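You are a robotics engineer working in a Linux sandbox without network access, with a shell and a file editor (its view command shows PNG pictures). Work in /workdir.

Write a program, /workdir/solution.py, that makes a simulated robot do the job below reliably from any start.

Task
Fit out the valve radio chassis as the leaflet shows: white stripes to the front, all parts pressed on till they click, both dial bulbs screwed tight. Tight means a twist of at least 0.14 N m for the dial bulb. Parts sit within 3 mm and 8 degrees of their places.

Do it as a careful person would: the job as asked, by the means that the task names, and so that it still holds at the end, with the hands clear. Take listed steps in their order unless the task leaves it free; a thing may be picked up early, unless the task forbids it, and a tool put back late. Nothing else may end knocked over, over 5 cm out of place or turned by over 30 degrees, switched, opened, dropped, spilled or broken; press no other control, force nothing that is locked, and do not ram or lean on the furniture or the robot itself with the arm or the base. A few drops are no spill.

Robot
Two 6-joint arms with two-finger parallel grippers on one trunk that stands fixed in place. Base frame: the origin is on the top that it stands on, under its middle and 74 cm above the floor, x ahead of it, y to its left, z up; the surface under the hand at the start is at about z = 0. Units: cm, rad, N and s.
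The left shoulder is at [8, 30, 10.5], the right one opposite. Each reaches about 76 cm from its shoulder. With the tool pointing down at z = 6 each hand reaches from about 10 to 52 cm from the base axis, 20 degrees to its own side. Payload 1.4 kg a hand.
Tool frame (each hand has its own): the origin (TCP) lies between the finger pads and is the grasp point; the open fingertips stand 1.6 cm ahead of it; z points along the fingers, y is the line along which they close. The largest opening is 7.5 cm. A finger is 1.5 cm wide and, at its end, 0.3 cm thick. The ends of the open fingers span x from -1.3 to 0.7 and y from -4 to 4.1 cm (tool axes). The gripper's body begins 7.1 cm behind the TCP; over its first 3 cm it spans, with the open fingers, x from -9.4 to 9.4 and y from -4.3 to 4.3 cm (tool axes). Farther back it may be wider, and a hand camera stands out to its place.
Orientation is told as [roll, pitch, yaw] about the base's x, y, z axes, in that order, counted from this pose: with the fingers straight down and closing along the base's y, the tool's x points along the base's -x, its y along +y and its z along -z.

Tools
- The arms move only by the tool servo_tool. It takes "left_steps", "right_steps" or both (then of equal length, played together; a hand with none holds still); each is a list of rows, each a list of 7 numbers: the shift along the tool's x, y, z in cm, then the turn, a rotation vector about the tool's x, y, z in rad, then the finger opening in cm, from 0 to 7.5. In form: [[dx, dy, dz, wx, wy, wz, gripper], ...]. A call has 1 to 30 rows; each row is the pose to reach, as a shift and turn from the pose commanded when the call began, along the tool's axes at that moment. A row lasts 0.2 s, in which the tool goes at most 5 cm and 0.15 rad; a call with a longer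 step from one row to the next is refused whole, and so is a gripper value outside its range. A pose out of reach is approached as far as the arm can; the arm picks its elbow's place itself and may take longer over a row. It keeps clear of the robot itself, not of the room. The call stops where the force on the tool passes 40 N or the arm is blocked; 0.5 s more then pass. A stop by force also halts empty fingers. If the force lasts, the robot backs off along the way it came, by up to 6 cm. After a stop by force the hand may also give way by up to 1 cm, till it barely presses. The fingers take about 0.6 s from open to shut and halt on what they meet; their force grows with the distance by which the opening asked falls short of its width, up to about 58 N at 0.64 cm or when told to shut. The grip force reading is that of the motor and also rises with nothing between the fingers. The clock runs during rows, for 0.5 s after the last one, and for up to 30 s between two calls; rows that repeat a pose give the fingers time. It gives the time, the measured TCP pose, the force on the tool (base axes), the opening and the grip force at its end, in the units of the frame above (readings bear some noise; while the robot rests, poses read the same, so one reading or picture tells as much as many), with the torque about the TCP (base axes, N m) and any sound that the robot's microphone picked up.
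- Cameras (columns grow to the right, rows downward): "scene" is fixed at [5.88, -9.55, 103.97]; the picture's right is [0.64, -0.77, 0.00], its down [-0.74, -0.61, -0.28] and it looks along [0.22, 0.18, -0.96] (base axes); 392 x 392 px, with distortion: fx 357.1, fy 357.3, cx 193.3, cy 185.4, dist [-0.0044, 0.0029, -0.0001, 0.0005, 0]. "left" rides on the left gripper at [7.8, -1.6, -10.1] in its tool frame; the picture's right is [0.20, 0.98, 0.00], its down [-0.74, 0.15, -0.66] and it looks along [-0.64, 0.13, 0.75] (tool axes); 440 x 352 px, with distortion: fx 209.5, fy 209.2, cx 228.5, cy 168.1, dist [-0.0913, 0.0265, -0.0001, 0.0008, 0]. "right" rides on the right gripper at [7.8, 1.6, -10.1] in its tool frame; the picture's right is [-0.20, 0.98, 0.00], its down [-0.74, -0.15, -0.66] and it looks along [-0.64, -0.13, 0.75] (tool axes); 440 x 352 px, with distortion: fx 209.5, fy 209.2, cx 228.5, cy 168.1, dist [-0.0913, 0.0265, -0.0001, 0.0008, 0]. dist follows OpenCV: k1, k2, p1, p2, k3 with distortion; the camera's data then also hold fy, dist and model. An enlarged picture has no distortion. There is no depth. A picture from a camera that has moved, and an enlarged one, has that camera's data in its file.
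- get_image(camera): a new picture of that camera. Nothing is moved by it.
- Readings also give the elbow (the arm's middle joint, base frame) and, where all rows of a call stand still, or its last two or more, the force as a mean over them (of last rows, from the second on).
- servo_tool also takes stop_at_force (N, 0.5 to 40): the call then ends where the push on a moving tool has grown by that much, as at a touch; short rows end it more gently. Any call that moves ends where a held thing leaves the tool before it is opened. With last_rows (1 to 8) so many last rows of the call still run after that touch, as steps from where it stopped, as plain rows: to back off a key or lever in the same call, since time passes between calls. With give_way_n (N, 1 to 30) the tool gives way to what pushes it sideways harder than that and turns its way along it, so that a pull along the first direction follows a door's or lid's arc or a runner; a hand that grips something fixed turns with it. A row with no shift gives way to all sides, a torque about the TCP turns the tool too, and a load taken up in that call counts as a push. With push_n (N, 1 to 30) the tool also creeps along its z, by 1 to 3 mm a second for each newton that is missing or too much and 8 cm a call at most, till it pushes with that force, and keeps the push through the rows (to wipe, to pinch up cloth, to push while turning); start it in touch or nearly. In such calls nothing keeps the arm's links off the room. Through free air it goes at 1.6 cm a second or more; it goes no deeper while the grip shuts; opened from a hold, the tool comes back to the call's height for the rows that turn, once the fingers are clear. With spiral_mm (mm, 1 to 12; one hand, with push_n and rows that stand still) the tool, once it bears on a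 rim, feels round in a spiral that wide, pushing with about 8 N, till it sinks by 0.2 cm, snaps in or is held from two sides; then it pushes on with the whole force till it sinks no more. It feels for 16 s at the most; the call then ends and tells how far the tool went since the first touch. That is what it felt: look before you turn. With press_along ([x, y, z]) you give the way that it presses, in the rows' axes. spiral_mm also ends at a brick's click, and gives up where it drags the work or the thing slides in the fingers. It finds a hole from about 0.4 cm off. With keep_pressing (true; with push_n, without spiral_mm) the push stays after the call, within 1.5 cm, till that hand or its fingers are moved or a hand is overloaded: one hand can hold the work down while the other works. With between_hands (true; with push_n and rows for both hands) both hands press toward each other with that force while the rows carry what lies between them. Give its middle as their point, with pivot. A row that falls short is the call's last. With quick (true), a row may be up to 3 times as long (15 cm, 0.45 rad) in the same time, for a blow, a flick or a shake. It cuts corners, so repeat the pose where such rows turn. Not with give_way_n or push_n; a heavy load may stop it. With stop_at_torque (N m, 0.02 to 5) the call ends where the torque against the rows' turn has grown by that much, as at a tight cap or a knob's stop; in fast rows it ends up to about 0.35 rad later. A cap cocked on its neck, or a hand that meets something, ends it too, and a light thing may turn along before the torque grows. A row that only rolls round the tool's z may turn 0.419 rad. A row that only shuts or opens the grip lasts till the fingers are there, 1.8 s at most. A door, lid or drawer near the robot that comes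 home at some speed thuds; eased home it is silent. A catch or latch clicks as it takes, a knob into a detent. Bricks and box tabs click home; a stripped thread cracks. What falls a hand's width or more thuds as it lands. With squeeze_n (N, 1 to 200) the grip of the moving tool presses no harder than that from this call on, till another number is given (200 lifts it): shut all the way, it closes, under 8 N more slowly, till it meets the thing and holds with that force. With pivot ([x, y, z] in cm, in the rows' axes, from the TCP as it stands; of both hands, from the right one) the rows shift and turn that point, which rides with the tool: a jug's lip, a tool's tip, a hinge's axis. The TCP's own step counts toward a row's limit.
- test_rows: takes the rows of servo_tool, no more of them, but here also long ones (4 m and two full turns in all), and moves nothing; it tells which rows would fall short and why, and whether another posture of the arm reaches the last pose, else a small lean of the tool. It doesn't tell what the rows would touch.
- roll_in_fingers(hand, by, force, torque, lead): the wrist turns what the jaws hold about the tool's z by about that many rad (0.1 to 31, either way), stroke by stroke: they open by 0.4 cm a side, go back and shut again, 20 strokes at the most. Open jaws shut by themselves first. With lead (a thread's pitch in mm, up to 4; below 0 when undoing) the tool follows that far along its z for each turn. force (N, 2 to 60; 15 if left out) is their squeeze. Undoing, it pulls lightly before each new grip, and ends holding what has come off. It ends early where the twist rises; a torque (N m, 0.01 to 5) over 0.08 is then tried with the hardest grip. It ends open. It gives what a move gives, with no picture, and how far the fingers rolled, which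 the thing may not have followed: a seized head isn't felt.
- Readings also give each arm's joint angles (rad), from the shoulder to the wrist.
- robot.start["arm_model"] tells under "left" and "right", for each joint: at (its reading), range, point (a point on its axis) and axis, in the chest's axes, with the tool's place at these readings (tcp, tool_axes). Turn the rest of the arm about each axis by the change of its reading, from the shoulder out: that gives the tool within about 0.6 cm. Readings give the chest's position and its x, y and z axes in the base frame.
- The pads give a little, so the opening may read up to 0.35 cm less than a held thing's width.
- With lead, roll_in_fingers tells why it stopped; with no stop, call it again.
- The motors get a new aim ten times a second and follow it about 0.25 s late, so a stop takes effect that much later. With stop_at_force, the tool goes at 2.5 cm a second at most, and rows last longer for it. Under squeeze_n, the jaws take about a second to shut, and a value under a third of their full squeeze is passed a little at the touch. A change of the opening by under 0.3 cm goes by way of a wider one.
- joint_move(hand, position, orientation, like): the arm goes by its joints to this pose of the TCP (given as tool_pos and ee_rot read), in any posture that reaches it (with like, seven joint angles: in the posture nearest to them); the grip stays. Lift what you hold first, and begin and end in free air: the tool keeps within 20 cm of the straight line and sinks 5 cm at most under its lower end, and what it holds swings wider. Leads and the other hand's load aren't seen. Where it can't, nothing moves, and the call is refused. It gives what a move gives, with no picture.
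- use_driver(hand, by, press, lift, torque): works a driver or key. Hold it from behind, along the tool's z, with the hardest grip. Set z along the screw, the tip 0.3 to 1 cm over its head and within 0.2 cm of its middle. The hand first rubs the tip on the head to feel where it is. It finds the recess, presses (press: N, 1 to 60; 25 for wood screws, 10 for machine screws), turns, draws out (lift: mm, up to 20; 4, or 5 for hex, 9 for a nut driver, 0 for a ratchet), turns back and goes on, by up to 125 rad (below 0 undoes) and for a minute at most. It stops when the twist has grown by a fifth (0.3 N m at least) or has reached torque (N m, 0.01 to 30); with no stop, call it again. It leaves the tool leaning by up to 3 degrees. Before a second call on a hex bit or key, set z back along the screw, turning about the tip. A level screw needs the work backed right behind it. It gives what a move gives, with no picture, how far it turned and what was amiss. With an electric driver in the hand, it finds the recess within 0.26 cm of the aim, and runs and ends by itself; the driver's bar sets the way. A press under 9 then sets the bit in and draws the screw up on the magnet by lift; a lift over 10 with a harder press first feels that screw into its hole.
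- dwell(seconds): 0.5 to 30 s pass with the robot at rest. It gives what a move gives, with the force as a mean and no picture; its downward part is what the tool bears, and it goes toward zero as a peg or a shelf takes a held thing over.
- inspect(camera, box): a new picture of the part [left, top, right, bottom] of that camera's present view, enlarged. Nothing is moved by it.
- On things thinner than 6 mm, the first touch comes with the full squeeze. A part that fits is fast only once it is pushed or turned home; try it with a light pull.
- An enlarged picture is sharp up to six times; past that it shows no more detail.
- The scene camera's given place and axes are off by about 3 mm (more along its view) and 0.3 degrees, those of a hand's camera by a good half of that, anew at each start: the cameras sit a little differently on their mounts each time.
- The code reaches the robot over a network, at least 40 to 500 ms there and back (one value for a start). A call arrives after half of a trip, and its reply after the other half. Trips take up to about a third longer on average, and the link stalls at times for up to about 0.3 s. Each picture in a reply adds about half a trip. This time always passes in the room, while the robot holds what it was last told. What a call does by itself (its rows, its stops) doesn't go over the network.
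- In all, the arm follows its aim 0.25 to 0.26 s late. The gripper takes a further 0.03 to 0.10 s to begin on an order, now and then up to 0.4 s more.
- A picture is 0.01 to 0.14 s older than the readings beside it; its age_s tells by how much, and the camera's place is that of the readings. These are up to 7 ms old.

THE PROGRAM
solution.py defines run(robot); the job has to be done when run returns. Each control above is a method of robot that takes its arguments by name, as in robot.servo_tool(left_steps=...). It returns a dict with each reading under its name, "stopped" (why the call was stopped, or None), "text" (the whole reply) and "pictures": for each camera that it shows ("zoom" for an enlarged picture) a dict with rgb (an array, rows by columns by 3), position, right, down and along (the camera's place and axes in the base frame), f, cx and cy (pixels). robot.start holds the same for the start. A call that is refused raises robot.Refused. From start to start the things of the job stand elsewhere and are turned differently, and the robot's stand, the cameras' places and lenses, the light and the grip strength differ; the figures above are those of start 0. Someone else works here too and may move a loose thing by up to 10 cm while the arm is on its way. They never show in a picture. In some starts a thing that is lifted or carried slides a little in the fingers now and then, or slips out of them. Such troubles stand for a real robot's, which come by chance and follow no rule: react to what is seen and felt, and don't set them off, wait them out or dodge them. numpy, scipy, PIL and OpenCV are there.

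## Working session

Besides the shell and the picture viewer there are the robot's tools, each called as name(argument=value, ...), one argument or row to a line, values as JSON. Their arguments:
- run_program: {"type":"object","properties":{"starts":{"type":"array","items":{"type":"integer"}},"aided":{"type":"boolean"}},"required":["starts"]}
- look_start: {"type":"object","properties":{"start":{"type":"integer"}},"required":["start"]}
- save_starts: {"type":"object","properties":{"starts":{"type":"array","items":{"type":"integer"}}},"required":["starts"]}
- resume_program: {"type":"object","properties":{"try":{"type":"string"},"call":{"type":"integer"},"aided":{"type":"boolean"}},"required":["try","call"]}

Start 0 reads:
clock: 0.0
left_tool_pos: [39.74, 29.55, 12.55]
left_ee_rot: [-0.007, 0.012, 0.002]
left_force: [0.4, -0.9, 0.4]
left_torque: [0.01, -0.02, 0.01]
left_gripper_width: 7.49
left_gripper_force: 0.0
left_joint angles: [0.009, 0.442, 0.0, 1.283, 1.428, 1.564, 0.01]
left_elbow: [19.26, 29.84, 34.42]
right_tool_pos: [39.82, -29.5, 12.58]
right_ee_rot: [0.009, 0.028, -0.003]
right_force: [0.7, 0.4, 0.6]
right_torque: [-0.01, 0.01, 0.01]
right_gripper_width: 7.49
right_gripper_force: 0.0
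right_joint angles: [0.009, 0.464, 0.0, 1.253, 1.452, 1.562, 0.012]
right_elbow: [19.8, -30.07, 34.32]
chest position: [0.03, 0.01, 10.5]
chest axes: [[1.0, 0.0, 0.0], [0.0, 1.0, 0.0], [0.0, 0.0, 1.0]]
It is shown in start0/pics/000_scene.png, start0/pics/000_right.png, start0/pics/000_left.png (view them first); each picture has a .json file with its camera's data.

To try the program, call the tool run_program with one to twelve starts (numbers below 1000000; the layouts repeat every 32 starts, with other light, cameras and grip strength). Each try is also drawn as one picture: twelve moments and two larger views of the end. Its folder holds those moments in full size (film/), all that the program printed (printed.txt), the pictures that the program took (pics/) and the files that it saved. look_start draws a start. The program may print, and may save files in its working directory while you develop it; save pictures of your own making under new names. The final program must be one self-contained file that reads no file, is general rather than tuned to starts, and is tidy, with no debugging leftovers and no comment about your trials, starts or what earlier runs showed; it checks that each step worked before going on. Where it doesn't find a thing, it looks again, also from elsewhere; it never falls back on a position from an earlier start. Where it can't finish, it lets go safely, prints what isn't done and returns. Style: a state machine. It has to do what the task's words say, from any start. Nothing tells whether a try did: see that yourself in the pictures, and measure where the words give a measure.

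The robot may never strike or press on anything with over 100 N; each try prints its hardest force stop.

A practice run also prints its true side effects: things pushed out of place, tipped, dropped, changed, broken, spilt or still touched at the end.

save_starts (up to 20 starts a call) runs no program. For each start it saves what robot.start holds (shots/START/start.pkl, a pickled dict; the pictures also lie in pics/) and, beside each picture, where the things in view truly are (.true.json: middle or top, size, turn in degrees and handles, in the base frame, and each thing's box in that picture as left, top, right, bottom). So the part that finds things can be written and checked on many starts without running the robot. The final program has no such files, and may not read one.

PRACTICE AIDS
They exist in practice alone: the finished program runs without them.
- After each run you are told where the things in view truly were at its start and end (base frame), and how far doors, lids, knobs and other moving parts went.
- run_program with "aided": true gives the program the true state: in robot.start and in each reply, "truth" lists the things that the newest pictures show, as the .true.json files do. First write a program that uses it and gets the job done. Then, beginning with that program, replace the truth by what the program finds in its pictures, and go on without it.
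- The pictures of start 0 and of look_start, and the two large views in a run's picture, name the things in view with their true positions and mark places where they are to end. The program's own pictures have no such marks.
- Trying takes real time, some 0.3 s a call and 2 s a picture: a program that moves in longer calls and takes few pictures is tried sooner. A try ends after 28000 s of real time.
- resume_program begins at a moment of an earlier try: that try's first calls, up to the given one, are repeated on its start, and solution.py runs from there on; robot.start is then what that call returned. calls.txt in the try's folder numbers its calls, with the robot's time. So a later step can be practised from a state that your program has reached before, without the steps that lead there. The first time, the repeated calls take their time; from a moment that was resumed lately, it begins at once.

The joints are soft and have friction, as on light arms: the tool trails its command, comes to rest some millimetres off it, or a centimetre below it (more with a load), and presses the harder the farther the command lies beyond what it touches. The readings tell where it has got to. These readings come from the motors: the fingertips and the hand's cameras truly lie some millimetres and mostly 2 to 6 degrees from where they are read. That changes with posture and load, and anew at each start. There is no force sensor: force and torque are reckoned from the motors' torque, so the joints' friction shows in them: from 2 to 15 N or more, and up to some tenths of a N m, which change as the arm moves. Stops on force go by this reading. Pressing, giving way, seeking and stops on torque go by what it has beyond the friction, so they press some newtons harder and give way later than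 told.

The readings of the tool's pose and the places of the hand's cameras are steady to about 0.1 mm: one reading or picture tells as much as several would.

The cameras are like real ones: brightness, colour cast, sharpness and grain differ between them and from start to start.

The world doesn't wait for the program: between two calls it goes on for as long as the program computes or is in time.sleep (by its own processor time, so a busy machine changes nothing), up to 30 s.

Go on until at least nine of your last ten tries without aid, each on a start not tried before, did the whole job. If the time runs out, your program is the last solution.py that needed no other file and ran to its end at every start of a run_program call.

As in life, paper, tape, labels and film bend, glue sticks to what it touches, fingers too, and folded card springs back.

```bash
cd /workdir; ls -laR . | head -50; nproc; free -g; python3 -V; pip list 2>/dev/null
```

```text
.:
total 16
drwxr-xr-x  4 agent agent 4096 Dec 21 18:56 .
drwxr-xr-x 22 root  root  4096 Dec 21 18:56 ..
drwxr-xr-x  2 agent agent 4096 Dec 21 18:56 pics
drwxr-xr-x  3 agent agent 4096 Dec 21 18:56 start0

./pics:
total 8
drwxr-xr-x 2 agent agent 4096 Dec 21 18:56 .
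drwxr-xr-x 4 agent agent 4096 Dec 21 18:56 ..

./start0:
total 12
drwxr-xr-x 3 agent agent 4096 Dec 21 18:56 .
drwxr-xr-x 4 agent agent 4096 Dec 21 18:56 ..
drwxr-xr-x 2 agent agent 4096 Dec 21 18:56 pics

./start0/pics:
total 672
drwxr-xr-x 2 agent agent   4096 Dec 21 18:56 .
drwxr-xr-x 3 agent agent   4096 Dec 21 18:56 ..
-rw-r--r-- 1 agent agent    275 Jan  1  1970 000_left.json
-rw-r--r-- 1 agent agent 221783 Jan  1  1970 000_left.png
-rw-r--r-- 1 agent agent    275 Jan  1  1970 000_right.json
-rw-r--r-- 1 agent agent 199361 Jan  1  1970 000_right.png
-rw-r--r-- 1 agent agent    272 Jan  1  1970 000_scene.json
-rw-r--r-- 1 agent agent 239433 Jan  1  1970 000_scene.png
2
               total        used        free      shared  buff/cache   available
Mem:               3           0           3           0           0           3
Swap:              0           0           0
Python 3.13.15
```

View /workdir/start0/pics/000_scene.png

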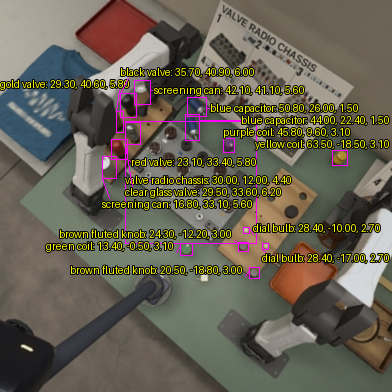

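View /workdir/start0/pics/000_right.png

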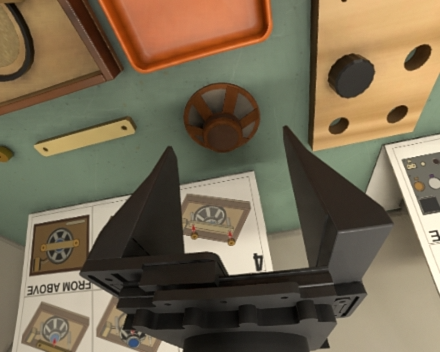

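View /workdir/start0/pics/000_left.png

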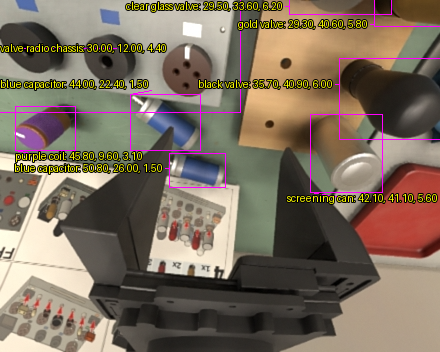

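save_starts(
  starts=[0,1,2,3,4,5,6,7,8,9,10,11,12,13,14,15,16,17,18,19],
)

```text
shots/0: start.pkl, pics/000_scene.true.json, pics/000_right.true.json, pics/000_left.true.json
shots/1: start.pkl, pics/000_scene.true.json, pics/000_right.true.json, pics/000_left.true.json
shots/2: start.pkl, pics/000_scene.true.json, pics/000_right.true.json, pics/000_left.true.json
shots/3: start.pkl, pics/000_scene.true.json, pics/000_right.true.json, pics/000_left.true.json
shots/4: start.pkl, pics/000_scene.true.json, pics/000_right.true.json, pics/000_left.true.json
shots/5: start.pkl, pics/000_scene.true.json, pics/000_right.true.json, pics/000_left.true.json
shots/6: start.pkl, pics/000_scene.true.json, pics/000_right.true.json, pics/000_left.true.json
shots/7: start.pkl, pics/000_scene.true.json, pics/000_right.true.json, pics/000_left.true.json
shots/8: start.pkl, pics/000_scene.true.json, pics/000_right.true.json, pics/000_left.true.json
shots/9: start.pkl, pics/000_scene.true.json, pics/000_right.true.json, pics/000_left.true.json
shots/10: start.pkl, pics/000_scene.true.json, pics/000_right.true.json, pics/000_left.true.json
start 11: the simulator could not run this start; take another
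shots/12: start.pkl, pics/000_scene.true.json, pics/000_right.true.json, pics/000_left.true.json
shots/13: start.pkl, pics/000_scene.true.json, pics/000_right.true.json, pics/000_left.true.json
shots/14: start.pkl, pics/000_scene.true.json, pics/000_right.true.json, pics/000_left.true.json
shots/15: start.pkl, pics/000_scene.true.json, pics/000_right.true.json, pics/000_left.true.json
shots/16: start.pkl, pics/000_scene.true.json, pics/000_right.true.json, pics/000_left.true.json
shots/17: start.pkl, pics/000_scene.true.json, pics/000_right.true.json, pics/000_left.true.json
shots/18: start.pkl, pics/000_scene.true.json, pics/000_right.true.json, pics/000_left.true.json
shots/19: start.pkl, pics/000_scene.true.json, pics/000_right.true.json, pics/000_left.true.json
```

```bash
cd /workdir; cat start0/pics/*.json; python3 -c "
import numpy, scipy, cv2, PIL; print(numpy.__version__, scipy.__version__, cv2.__version__, PIL.__version__)"; python3 -c "import matplotlib" ; which gcc g++ cc; python3 -c "import torch"; python3 -c "import sklearn"; python3 -c "import numba"; df -h .
```

```text
{"position": [32.06, 27.97, 22.64], "right": [-0.2054, 0.9787, -0.0051], "down": [0.7452, 0.1598, 0.6475], "along": [0.6344, 0.1292, -0.7621], "f": 209.5, "cx": 228.5, "cy": 168.1, "fy": 209.2, "dist": [-0.0913, 0.0265, -0.0001, 0.0008, 0], "model": "radial", "age_s": 0.038}{"position": [32.37, -27.98, 22.86], "right": [0.2052, 0.9787, 0.0032], "down": [0.756, -0.1606, 0.6345], "along": [0.6216, -0.1279, -0.7729], "f": 209.5, "cx": 228.5, "cy": 168.1, "fy": 209.2, "dist": [-0.0913, 0.0265, -0.0001, 0.0008, 0], "model": "radial", "age_s": 0.038}{"position": [5.88, -9.55, 103.97], "right": [0.6358, -0.7718, 0.0], "down": [-0.74, -0.6096, -0.2842], "along": [0.2194, 0.1807, -0.9588], "f": 357.1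, "cx": 193.3, "cy": 185.4, "fy": 357.3, "dist": [-0.0044, 0.0029, -0.0001, 0.0005, 0], "model": "radial", "age_s": 0.049}2.3.5 1.16.1 4.12.0 12.3.0
Filesystem      Size  Used Avail Use% Mounted on
/dev/vda        252G  1.4G   80G   2% /Traceback (most recent call last):
  File "<string>", line 1, in <module>
    import matplotlib
ModuleNotFoundError: No module named 'matplotlib'
which: no gcc in (/usr/local/sbin:/usr/local/bin:/usr/sbin:/usr/bin:/sbin:/bin)
which: no g++ in (/usr/local/sbin:/usr/local/bin:/usr/sbin:/usr/bin:/sbin:/bin)
which: no cc in (/usr/local/sbin:/usr/local/bin:/usr/sbin:/usr/bin:/sbin:/bin)
Traceback (most recent call last):
  File "<string>", line 1, in <module>
    import torch
ModuleNotFoundError: No module named 'torch'
Traceback (most recent call last):
  File "<string>", line 1, in <module>
    import sklearn
ModuleNotFoundError: No module named 'sklearn'
Traceback (most recent call last):
  File "<string>", line 1, in <module>
    import numba
ModuleNotFoundError: No module named 'numba'
```

```bash
cd /workdir; ls -R shots/0; cat shots/0/pics/000_scene.true.json; python3 -c "
import pickle
d=pickle.load(open('shots/0/start.pkl','rb'))
for k,v in d.items():
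    if k=='pictures':
        for c,p in v.items(): print(c,{a:(b if a!='rgb' else b.shape) for a,b in p.items()})
    else: print(k,repr(v))
"
```

```text
shots/0:
pics
start.pkl

shots/0/pics:
000_left.json
000_left.png
000_left.true.json
000_right.json
000_right.png
000_right.true.json
000_scene.json
000_scene.png
000_scene.true.json
{"time_s": 0.0, "things": [{"name": "valve radio chassis", "centre": [30.0, 12.0, 4.4], "size": [33.0, 21.0, 8.8], "yaw": -90.0, "tilt": 0, "foot_top_z": [0.0, 8.8], "box": [125, 121, 256, 243]}, {"name": "red valve", "centre": [23.1, 33.4, 5.8], "size": [3.4, 3.4, 10.5], "yaw": -113.0, "tilt": 0, "foot_top_z": [0.5, 11.0], "box": [111, 139, 127, 159]}, {"name": "gold valve", "centre": [29.3, 40.6, 5.8], "size": [3.4, 3.4, 10.5], "yaw": -103.0, "tilt": 0, "foot_top_z": [0.5, 11.0], "box": [116, 111, 123, 132]}, {"name": "clear glass valve", "centre": [29.5, 33.6, 6.2], "size": [4.1, 4.1, 11.4], "yaw": -58.0, "tilt": 0, "foot_top_z": [0.5, 11.9], "box": [125, 122, 140, 144]}, {"name": "black valve", "centre": [35.7, 40.9, 6.0], "size": [4.2, 4.2, 10.9], "yaw": -118.0, "tilt": 0, "foot_top_z": [0.5, 11.4], "box": [120, 93, 136, 117]}, {"name": "green coil", "centre": [13.4, -0.5, 3.1], "size": [3.1, 3.1, 6.1], "yaw": 108.0, "tilt": 0, "foot_top_z": [0.0, 6.1], "box": [180, 243, 192, 255]}, {"name": "yellow coil", "centre": [63.5, -18.5, 3.1], "size": [3.1, 3.1, 6.1], "yaw": -135.0, "tilt": 0, "foot_top_z": [0.0, 6.1], "box": [332, 150, 347, 165]}, {"name": "purple coil", "centre": [45.8, 9.6, 3.1], "size": [3.1, 3.1, 6.1], "yaw": -21.0, "tilt": 0, "foot_top_z": [0.0, 6.1], "box": [223, 138, 234, 152]}, {"name": "screening can", "centre": [42.1, 41.1, 5.6], "size": [4.4, 4.4, 7.2], "yaw": -88.0, "tilt": 0, "foot_top_z": [2.0, 9.2], "box": [134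, 80, 150, 104]}, {"name": "screening can", "centre": [16.8, 33.1, 5.6], "size": [4.4, 4.4, 7.2], "yaw": -88.0, "tilt": 0, "foot_top_z": [2.0, 9.2], "box": [102, 156, 116, 178]}, {"name": "blue capacitor", "centre": [50.8, 26.0, 1.5], "size": [3.0, 3.0, 8.3], "yaw": 169.0, "tilt": 90, "foot_top_z": [0.0, 3.0], "box": [187, 97, 206, 116]}, {"name": "blue capacitor", "centre": [44.0, 22.4, 1.5], "size": [3.0, 3.0, 8.3], "yaw": 146.0, "tilt": 90, "foot_top_z": [0.0, 3.0], "box": [185, 114, 199, 140]}, {"name": "dial bulb", "centre": [28.4, -10.0, 2.7], "size": [1.5, 1.5, 3.2], "yaw": -90.0, "tilt": 0, "foot_top_z": [1.1, 4.3], "box": [243, 227, 249, 233]}, {"name": "dial bulb", "centre": [28.4, -17.0, 2.7], "size": [1.5, 1.5, 3.2], "yaw": -90.0, "tilt": 0, "foot_top_z": [1.1, 4.3], "box": [262, 243, 268, 249]}, {"name": "brown fluted knob", "centre": [24.3, -12.2, 3.0], "size": [2.6, 2.6, 1.9], "yaw": -74.0, "tilt": 0, "foot_top_z": [2.0, 3.9], "box": [238, 242, 248, 251]}, {"name": "brown fluted knob", "centre": [20.5, -18.8, 3.0], "size": [2.6, 2.6, 1.9], "yaw": 106.0, "tilt": 0, "foot_top_z": [2.0, 3.9], "box": [249, 267, 259, 278]}]}stopped None
text 'clock: 0.0\nleft_tool_pos: [39.74, 29.55, 12.55]\nleft_ee_rot: [-0.007, 0.012, 0.002]\nleft_force: [0.4, -0.9, 0.4]\nleft_torque: [0.01, -0.02, 0.01]\nleft_gripper_width: 7.49\nleft_gripper_force: 0.0\nleft_joint angles: [0.009, 0.442, 0.0, 1.283, 1.428, 1.564, 0.01]\nleft_elbow: [19.26, 29.84, 34.42]\nright_tool_pos: [39.82, -29.5, 12.58]\nright_ee_rot: [0.009, 0.028, -0.003]\nright_force: [0.7, 0.4, 0.6]\nright_torque: [-0.01, 0.01, 0.01]\nright_gripper_width: 7.49\nright_gripper_force: 0.0\nright_joint angles: [0.009, 0.464, 0.0, 1.253, 1.452, 1.562, 0.012]\nright_elbow: [19.8, -30.07, 34.32]\nchest position: [0.03, 0.01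, 10.5]\nchest axes: [[1.0, 0.0, 0.0], [0.0, 1.0, 0.0], [0.0, 0.0, 1.0]]'
clock 0.0
left_tool_pos [39.74, 29.55, 12.55]
left_ee_rot [-0.007, 0.012, 0.002]
left_force [0.4, -0.9, 0.4]
left_torque [0.01, -0.02, 0.01]
left_gripper_width 7.49
left_gripper_force 0.0
left_joint angles [0.009, 0.442, 0.0, 1.283, 1.428, 1.564, 0.01]
left_elbow [19.26, 29.84, 34.42]
right_tool_pos [39.82, -29.5, 12.58]
right_ee_rot [0.009, 0.028, -0.003]
right_force [0.7, 0.4, 0.6]
right_torque [-0.01, 0.01, 0.01]
right_gripper_width 7.49
right_gripper_force 0.0
right_joint angles [0.009, 0.464, 0.0, 1.253, 1.452, 1.562, 0.012]
right_elbow [19.8, -30.07, 34.32]
chest position [0.03, 0.01, 10.5]
chest axes [[1.0, 0.0, 0.0], [0.0, 1.0, 0.0], [0.0, 0.0, 1.0]]
scene {'position': array([  5.88,  -9.55, 103.97]), 'right': array([ 0.6358, -0.7718,  0.    ]), 'down': array([-0.74  , -0.6096, -0.2842]), 'along': array([ 0.2194,  0.1807, -0.9588]), 'f': 357.1, 'cx': 193.3, 'cy': 185.4, 'fy': 357.3, 'dist': array([-0.0044,  0.0029, -0.0001,  0.0005,  0.    ]), 'model': 'radial', 'age_s': 0.049, 'rgb': (392, 392, 3)}
right {'position': array([ 32.37, -27.98,  22.86]), 'right': array([0.2052, 0.9787, 0.0032]), 'down': array([ 0.756 , -0.1606,  0.6345]), 'along': array([ 0.6216, -0.1279, -0.7729]), 'f': 209.5, 'cx': 228.5, 'cy': 168.1, 'fy': 209.2, 'dist': array([-0.0913,  0.0265, -0.0001,  0.0008,  0.    ]), 'model': 'radial', 'age_s': 0.038, 'rgb': (352, 440, 3)}
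left {'position': array([32.06, 27.97, 22.64]), 'right': array([-0.2054,  0.9787, -0.0051]), 'down': array([0.7452, 0.1598, 0.6475]), 'along': array([ 0.6344,  0.1292, -0.7621]), 'f': 209.5, 'cx': 228.5, 'cy': 168.1, 'fy': 209.2, 'dist': array([-0.0913,  0.0265, -0.0001,  0.0008,  0.    ]), 'model': 'radial', 'age_s': 0.038, 'rgb': (352, 440, 3)}
arm_model {'left': {'at': [0.00855, 0.44209, 0.0, 1.28282, 1.42803, 1.56329, 0.00995], 'range': [[-2.58309, 3.01942], [-1.53589, 2.05949], [0.0, 0.0], [0.03491, 3.05433], [-1.53589, 1.53589], [0.03491, 3.10669], [-2.05949, 2.05949]], 'point': [[6.0, 30.0, -4.09], [8.0, 29.98, 0.0], [8.0, 29.98, 0.0], [19.3, 29.88, 23.86], [44.43, 29.67, 26.03], [48.29, 29.64, 18.58], [44.3, 29.65, 15.1]], 'axis': [[0.0, 0.0, -1.0], [0.0085, 1.0, 0.0], [0.0, 0.0, 0.0], [0.0085, 1.0, 0.0], [0.0085, 1.0, 0.0], [0.9999, -0.0085, -0.0116], [0.0116, 0.0074, 0.9999]], 'slides': [False, False, False, False, False, False, False], 'tcp': [39.75, 29.55, 2.05], 'tool_axes': [[-0.9999, -0.0015, 0.0116], [-0.0016, 1.0, -0.0073], [-0.0116, -0.0074, -0.9999]]}, 'right': {'at': [0.00925, 0.46338, 0.0, 1.25402, 1.45264, 1.56172, 0.01222], 'range': [[-2.58309, 3.01942], [-1.53589, 2.05949], [0.0, 0.0], [0.03491, 3.05433], [-1.53589, 1.53589], [0.03491, 3.10669], [-2.05949, 2.05949]], 'point': [[6.0, -30.0, -4.09], [8.0, -29.98, 0.0], [8.0, -29.98, 0.0], [19.8, -29.87, 23.62], [44.91, -29.63, 25.98], [48.65, -29.6, 18.47], [44.6, -29.61, 15.05]], 'axis': [[0.0, 0.0, 1.0], [-0.0093, 1.0, 0.0], [0.0, 0.0, 0.0], [-0.0093, 1.0, 0.0], [-0.0093, 1.0, 0.0], [-0.9996, -0.0093, 0.0284], [-0.0285, 0.0088, -0.9996]], 'slides': [False, False, False, False, False, False, False], 'tcp': [39.83, -29.48, 2.08], 'tool_axes': [[-0.9996, 0.0028, 0.0285], [0.0031, 1.0, 0.0087], [-0.0285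, 0.0088, -0.9996]]}}
```

save_starts(
  starts=[20,21,22,23,24,25,26,27,28,29,30,31,43],
)

```text
shots/20: start.pkl, pics/000_scene.true.json, pics/000_right.true.json, pics/000_left.true.json
shots/21: start.pkl, pics/000_scene.true.json, pics/000_right.true.json, pics/000_left.true.json
shots/22: start.pkl, pics/000_scene.true.json, pics/000_right.true.json, pics/000_left.true.json
shots/23: start.pkl, pics/000_scene.true.json, pics/000_right.true.json, pics/000_left.true.json
shots/24: start.pkl, pics/000_scene.true.json, pics/000_right.true.json, pics/000_left.true.json
start 25: the simulator could not run this start; take another
shots/26: start.pkl, pics/000_scene.true.json, pics/000_right.true.json, pics/000_left.true.json
shots/27: start.pkl, pics/000_scene.true.json, pics/000_right.true.json, pics/000_left.true.json
shots/28: start.pkl, pics/000_scene.true.json, pics/000_right.true.json, pics/000_left.true.json
shots/29: start.pkl, pics/000_scene.true.json, pics/000_right.true.json, pics/000_left.true.json
shots/30: start.pkl, pics/000_scene.true.json, pics/000_right.true.json, pics/000_left.true.json
shots/31: start.pkl, pics/000_scene.true.json, pics/000_right.true.json, pics/000_left.true.json
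start 43: the simulator could not run this start; take another
```

```bash
cd /workdir; mkdir -p tmp; cat > sheet.py <<'EOF'
import sys,pickle,numpy as np,cv2,glob,os
starts=[int(s) for s in sorted(os.listdir('shots'),key=int)]
for k in range(0,len(starts),6):
    ims=[]
    for s in starts[k:k+6]:
        d=pickle.load(open(f'shots/{s}/start.pkl','rb'))
        im=cv2.resize(d['pictures']['scene']['rgb'][:,:,::-1],(640,640),interpolation=cv2.INTER_CUBIC).copy()
        cv2.putText(im,str(s),(10,30),0,1,(0,255,255),2)
        ims.append(im)
    while len(ims)<6: ims.append(np.zeros_like(ims[0]))
    cv2.imwrite(f'tmp/sheet{k//6}.png',np.vstack([np.hstack(ims[:3]),np.hstack(ims[3:])]))
EOF
python3 sheet.py; ls tmp
```

```text
sheet0.png
sheet1.png
sheet2.png
sheet3.png
sheet4.png
```

View /workdir/tmp/sheet0.png

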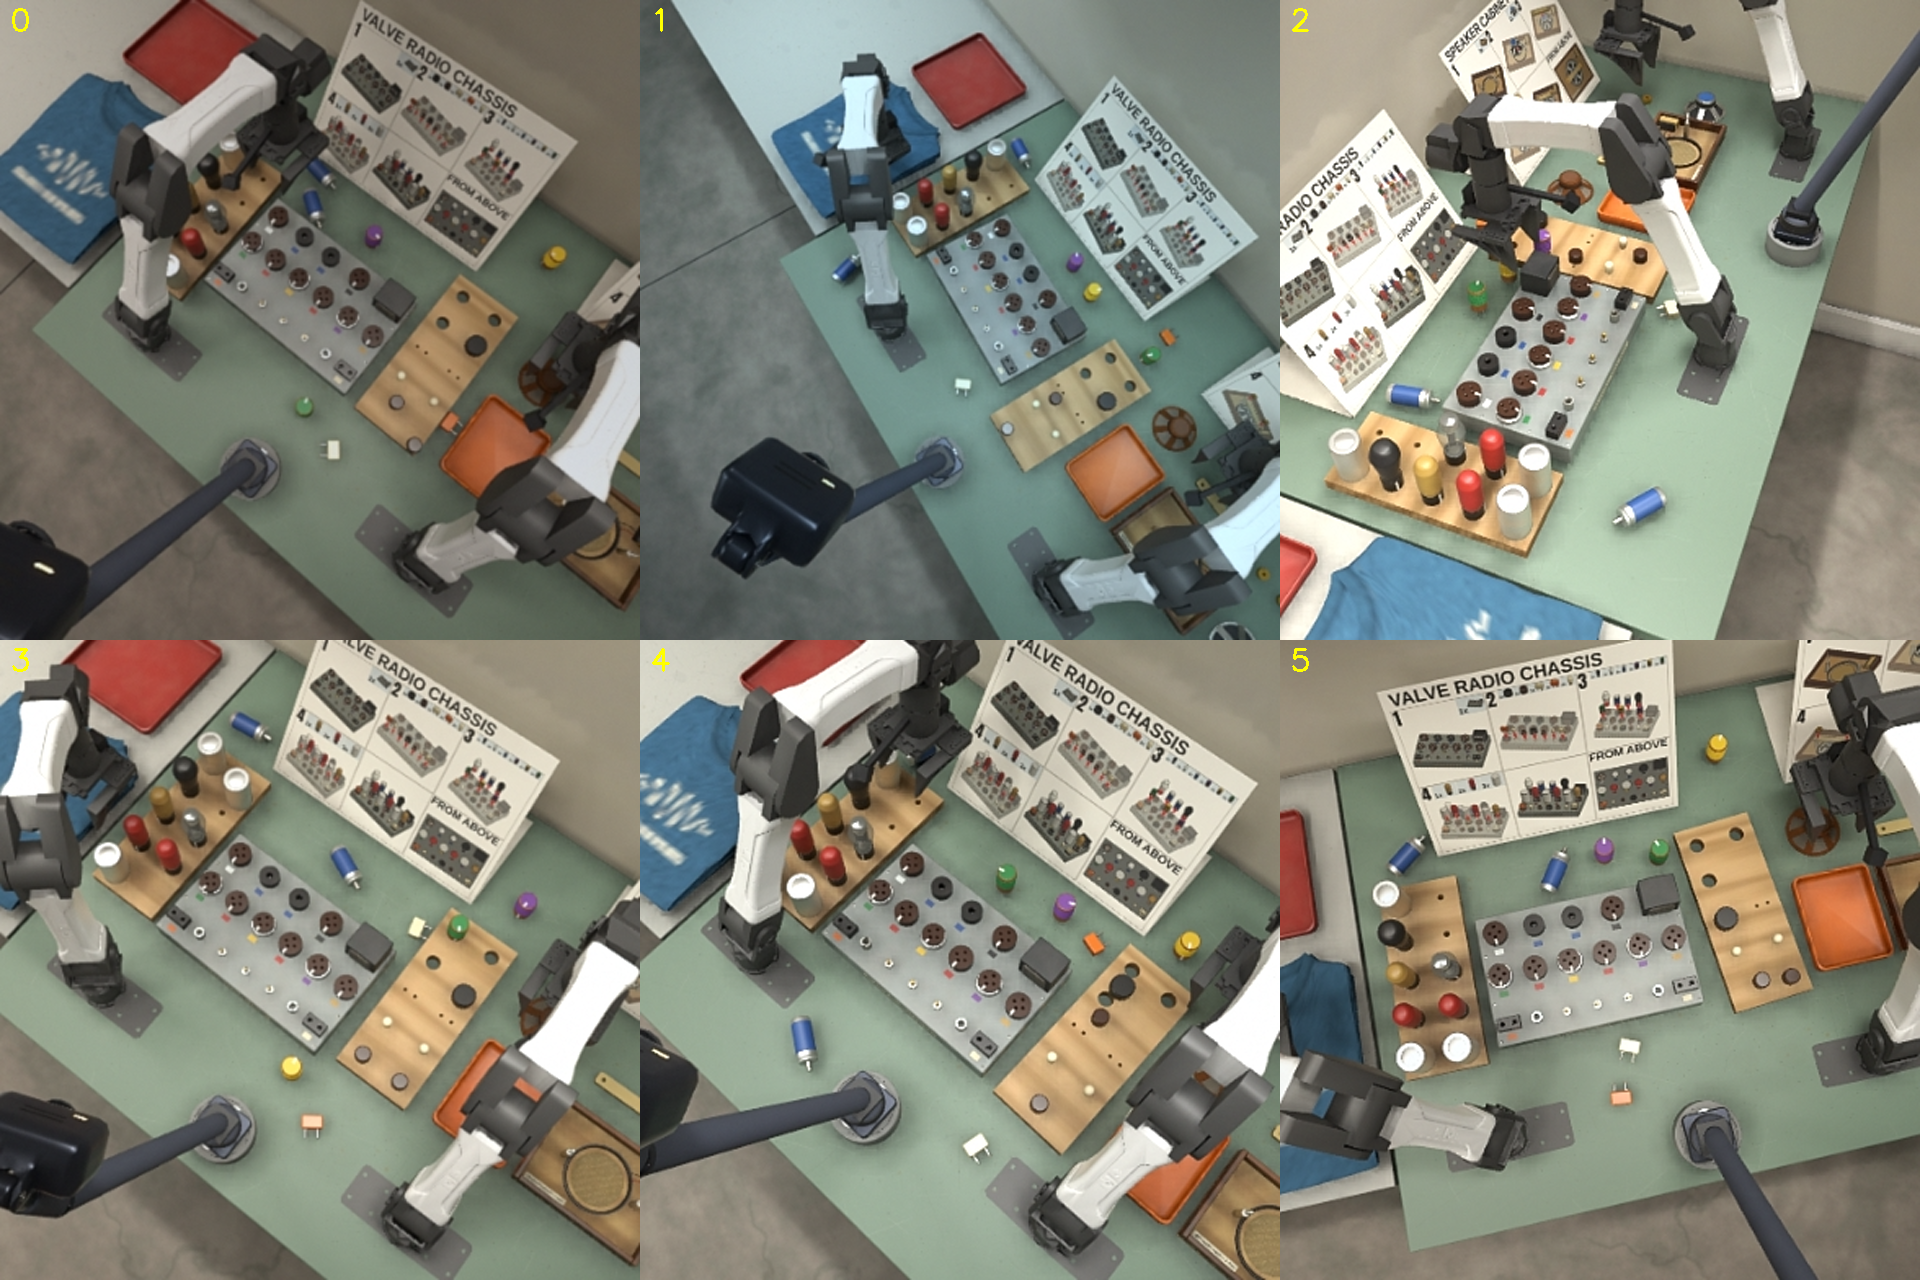

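View /workdir/tmp/sheet1.png

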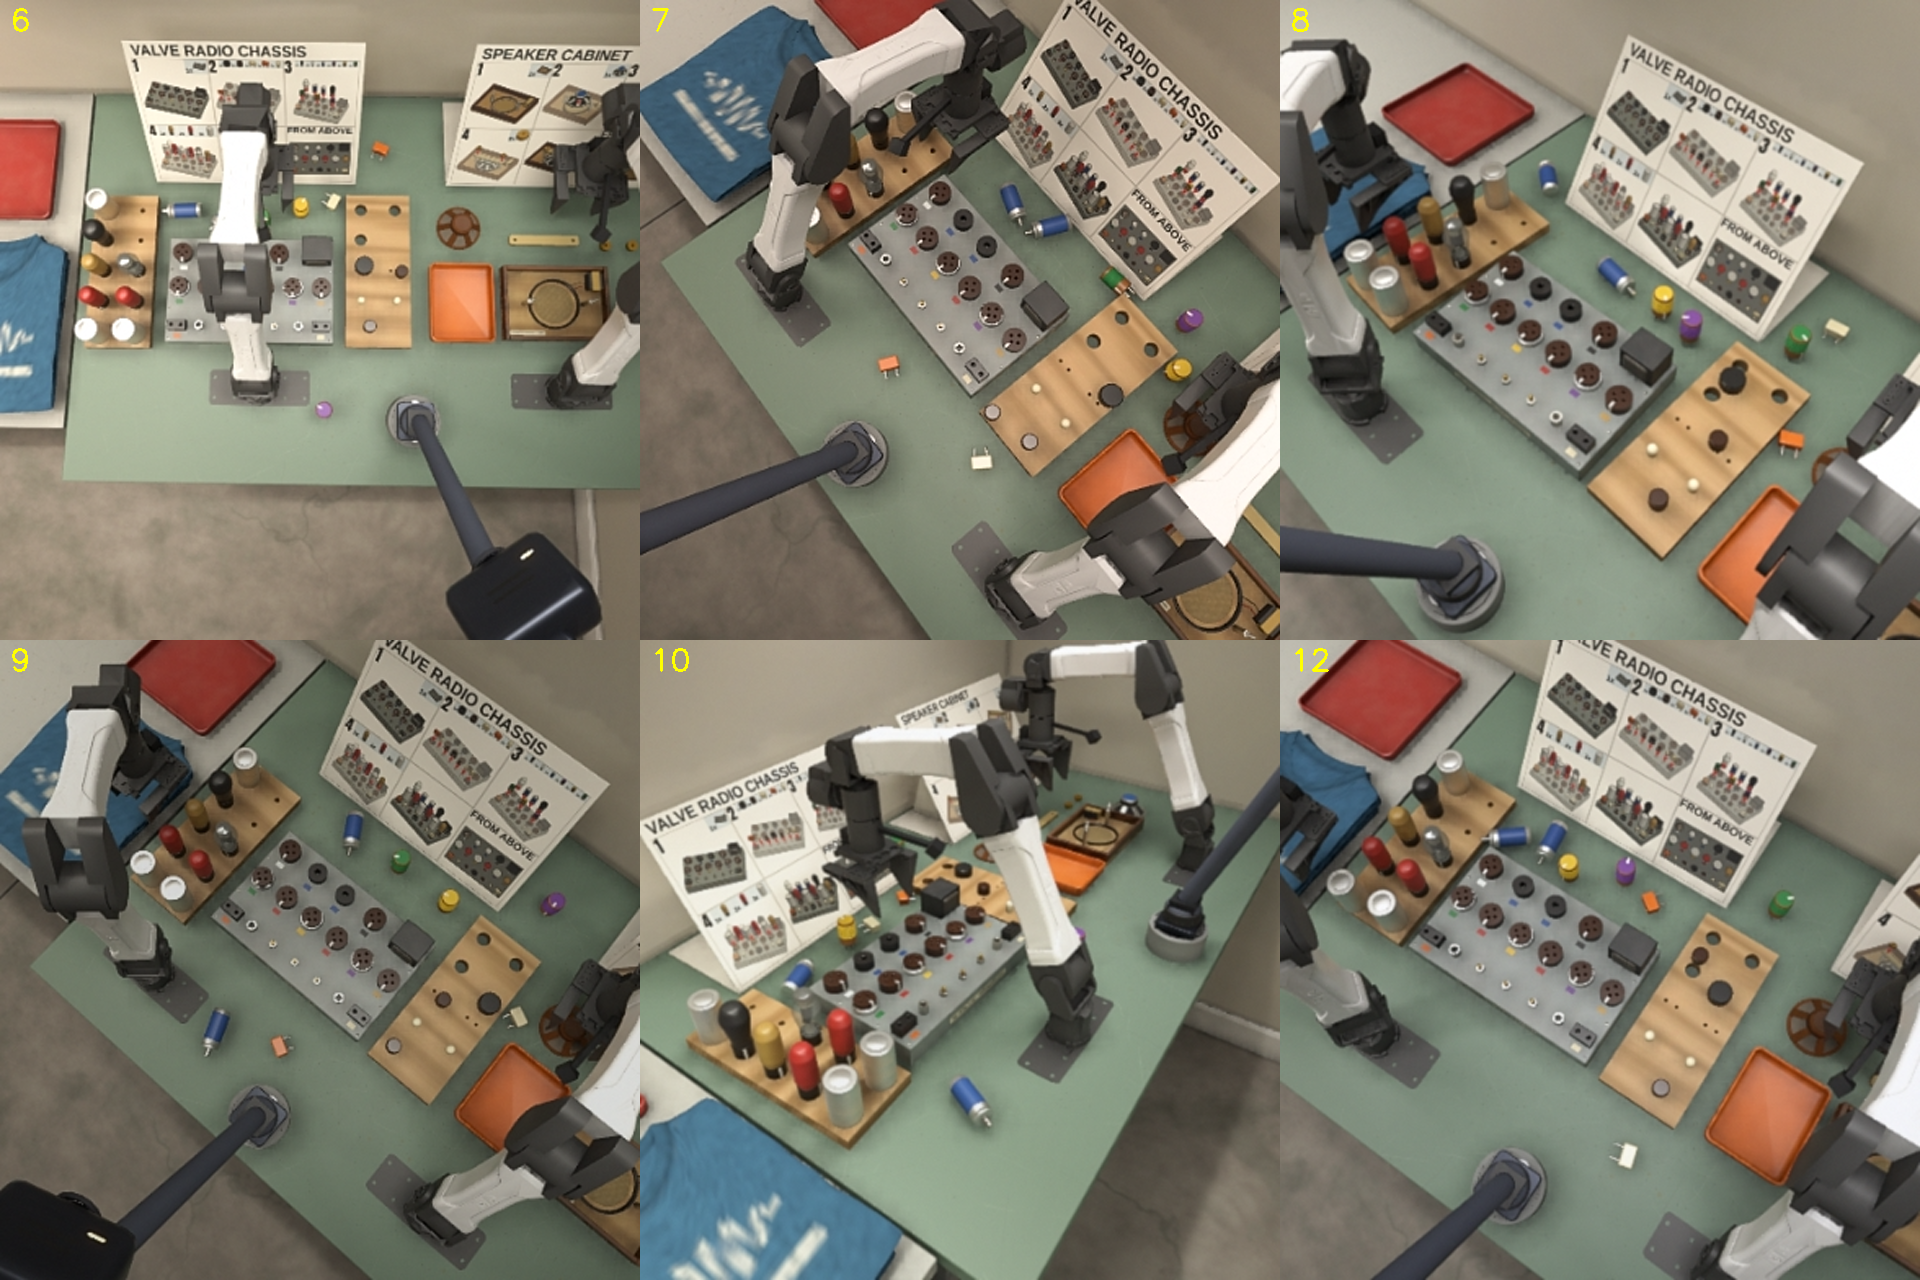

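```bash
cd /workdir; python3 - <<'EOF'
import json,glob,os,pickle,collections
import numpy as np
byname=collections.defaultdict(list)
for s in sorted(os.listdir('shots'),key=int):
    th={}
    for f in glob.glob(f'shots/{s}/pics/*.true.json'):
        for t in json.load(open(f))['things']:
            th[(t['name'],tuple(t.get('centre',t.get('top'))))]=t
    for t in th.values(): byname[t['name']].append((s,t))
    d=pickle.load(open(f'shots/{s}/start.pkl','rb'))
    ch=[t for t in th.values() if 'chassis' in t['name']][0]
    print(s,ch['centre'],ch['yaw'],len(th),d['pictures']['scene']['position'],round(d['pictures']['scene']['f']),d['left_tool_pos'],d['right_tool_pos'])
for n,l in byname.items():
    print(n,len(l),l[0][1]['size'],{k for s,t in l for k in t})
EOF
```

```text
0 [30.0, 12.0, 4.4] -90.0 16 [  5.88  -9.55 103.97] 357 [39.74, 29.55, 12.55] [39.82, -29.5, 12.58]
1 [30.4, 21.9, 4.4] -94.0 16 [  0.59  -4.24 114.35] 331 [18.84, 62.78, 11.56] [39.66, -29.57, 11.94]
2 [30.0, 42.0, 4.4] -90.0 16 [-11.11 124.92 109.28] 538 [39.73, 29.5, 11.65] [39.42, -29.53, 12.27]
3 [28.5, 12.2, 4.4] -92.0 16 [ -4.88 -21.37 138.37] 545 [24.2, 49.57, 10.97] [39.8, -29.5, 11.92]
4 [25.0, 7.0, 4.4] -90.0 16 [ -4.78 -21.04 110.18] 458 [39.8, 29.56, 12.41] [39.76, -29.5, 12.25]
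5 [30.0, 12.0, 4.4] -90.0 16 [  9.25  14.26 112.38] 424 [22.77, 61.2, 10.85] [39.82, -29.5, 11.99]
6 [25.0, 32.0, 4.4] -90.0 16 [  2.8   18.71 113.96] 347 [39.59, 29.52, 11.6] [39.66, -29.56, 12.19]
7 [30.0, 12.0, 4.4] -90.0 16 [  8.64 -13.07 102.68] 382 [39.89, 29.5, 11.15] [39.73, -29.57, 11.9]
8 [28.8, 16.6, 4.4] -87.0 16 [ -5.25 -27.88  89.12] 432 [21.77, 51.51, 12.64] [39.85, -29.6, 12.66]
9 [30.0, 12.0, 4.4] -90.0 16 [  7.04  -5.28 112.25] 398 [24.9, 48.89, 11.48] [39.88, -29.53, 11.97]
10 [30.9, 32.4, 4.4] -92.0 16 [-17.21  92.54  66.87] 371 [39.75, 29.5, 11.27] [39.69, -29.55, 11.88]
12 [30.0, 17.0, 4.4] -90.0 16 [  5.83 -10.22 102.24] 414 [18.7, 53.2, 11.74] [39.71, -29.58, 11.9]
13 [30.2, 12.0, 4.4] -91.0 16 [  4.9  -17.99 109.15] 361 [39.57, 29.52, 11.28] [39.64, -29.48, 11.92]
14 [27.2, 41.7, 4.4] -90.0 16 [ -1.72  -9.74 118.1 ] 352 [39.74, 29.63, 10.62] [39.72, -29.54, 11.93]
15 [23.3, 17.4, 4.4] -89.0 16 [-13.26 -64.55 119.76] 545 [18.67, 62.66, 11.62] [39.91, -29.5, 11.93]
16 [25.4, 12.4, 4.4] -92.0 16 [-17.84 -48.05  63.96] 384 [22.1, 61.56, 11.19] [39.76, -29.57, 11.94]
17 [25.7, 21.6, 4.4] -88.0 16 [  1.89  -1.08 106.71] 389 [19.96, 62.42, 11.88] [39.79, -29.53, 11.97]
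18 [24.2, 36.5, 4.4] -91.0 16 [  2.11  22.79 116.96] 344 [39.69, 29.52, 12.79] [39.51, -29.52, 12.54]
19 [30.6, 12.5, 4.4] -91.0 16 [-12.7   82.84  54.32] 386 [39.8, 29.58, 11.96] [39.78, -29.58, 11.9]
20 [29.5, 21.0, 4.4] -90.0 16 [ 10.33 -12.6  105.18] 391 [19.71, 62.51, 11.36] [39.83, -29.52, 12.12]
21 [31.3, 12.5, 4.4] -91.0 16 [  9.21  -7.37 108.78] 368 [39.66, 29.5, 11.2] [39.72, -29.54, 11.92]
22 [25.0, 12.0, 4.4] -90.0 16 [5.4600e+00 2.0000e-02 1.1026e+02] 416 [21.43, 51.32, 13.15] [39.83, -29.57, 11.92]
23 [27.8, 12.5, 4.4] -90.0 16 [-8.47  1.59 64.1 ] 183 [39.66, 29.58, 11.72] [39.46, -29.56, 12.43]
24 [29.7, 12.6, 4.4] -91.0 16 [-18.98  74.81  37.41] 380 [39.65, 29.57, 11.87] [39.55, -29.51, 12.51]
26 [30.0, 32.0, 4.4] -90.0 16 [ -1.48  17.34 111.81] 358 [39.2, 29.54, 11.37] [39.73, -29.54, 11.93]
27 [26.3, 12.1, 4.4] -90.0 16 [-47.27 102.92  51.07] 545 [39.72, 29.5, 11.32] [39.74, -29.59, 11.93]
28 [25.0, 12.0, 4.4] -90.0 16 [  0.83  -4.17 102.95] 373 [39.68, 29.49, 11.23] [39.66, -29.55, 11.89]
29 [30.0, 12.0, 4.4] -90.0 16 [  8.02 -20.41 103.09] 367 [39.61, 29.5, 11.23] [39.71, -29.6, 11.91]
30 [30.0, 12.0, 4.4] -90.0 16 [ 5.62 86.64 32.82] 423 [39.83, 29.48, 11.3] [39.74, -29.56, 11.92]
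31 [29.7, 21.7, 4.4] -88.0 16 [  4.28  -6.55 106.16] 397 [18.84, 62.87, 11.7] [39.81, -29.57, 11.9]
valve radio chassis 30 [33.0, 21.0, 8.8] {'tilt', 'size', 'name', 'foot_top_z', 'yaw', 'box', 'centre'}
red valve 57 [3.4, 3.4, 10.5] {'tilt', 'size', 'name', 'foot_top_z', 'yaw', 'box', 'centre'}
gold valve 30 [3.4, 3.4, 10.5] {'tilt', 'size', 'name', 'foot_top_z', 'yaw', 'box', 'centre'}
clear glass valve 30 [4.1, 4.1, 11.4] {'tilt', 'size', 'name', 'foot_top_z', 'yaw', 'box', 'centre'}
black valve 30 [4.2, 4.2, 10.9] {'tilt', 'size', 'name', 'foot_top_z', 'yaw', 'box', 'centre'}
green coil 30 [3.1, 3.1, 6.1] {'tilt', 'size', 'name', 'foot_top_z', 'yaw', 'box', 'centre'}
yellow coil 29 [3.1, 3.1, 6.1] {'tilt', 'size', 'name', 'foot_top_z', 'yaw', 'box', 'centre'}
purple coil 30 [3.1, 3.1, 6.1] {'tilt', 'size', 'name', 'foot_top_z', 'yaw', 'box', 'centre'}
screening can 86 [4.4, 4.4, 7.2] {'tilt', 'size', 'name', 'foot_top_z', 'yaw', 'box', 'centre'}
blue capacitor 60 [3.0, 3.0, 8.3] {'tilt', 'size', 'name', 'foot_top_z', 'yaw', 'box', 'centre'}
dial bulb 47 [1.5, 1.5, 3.2] {'tilt', 'size', 'name', 'foot_top_z', 'yaw', 'centre'}
brown fluted knob 20 [2.6, 2.6, 1.9] {'tilt', 'size', 'name', 'foot_top_z', 'yaw', 'box', 'centre'}
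black fluted knob 1 [3.8, 3.8, 1.9] {'tilt', 'size', 'name', 'foot_top_z', 'yaw', 'centre'}
```

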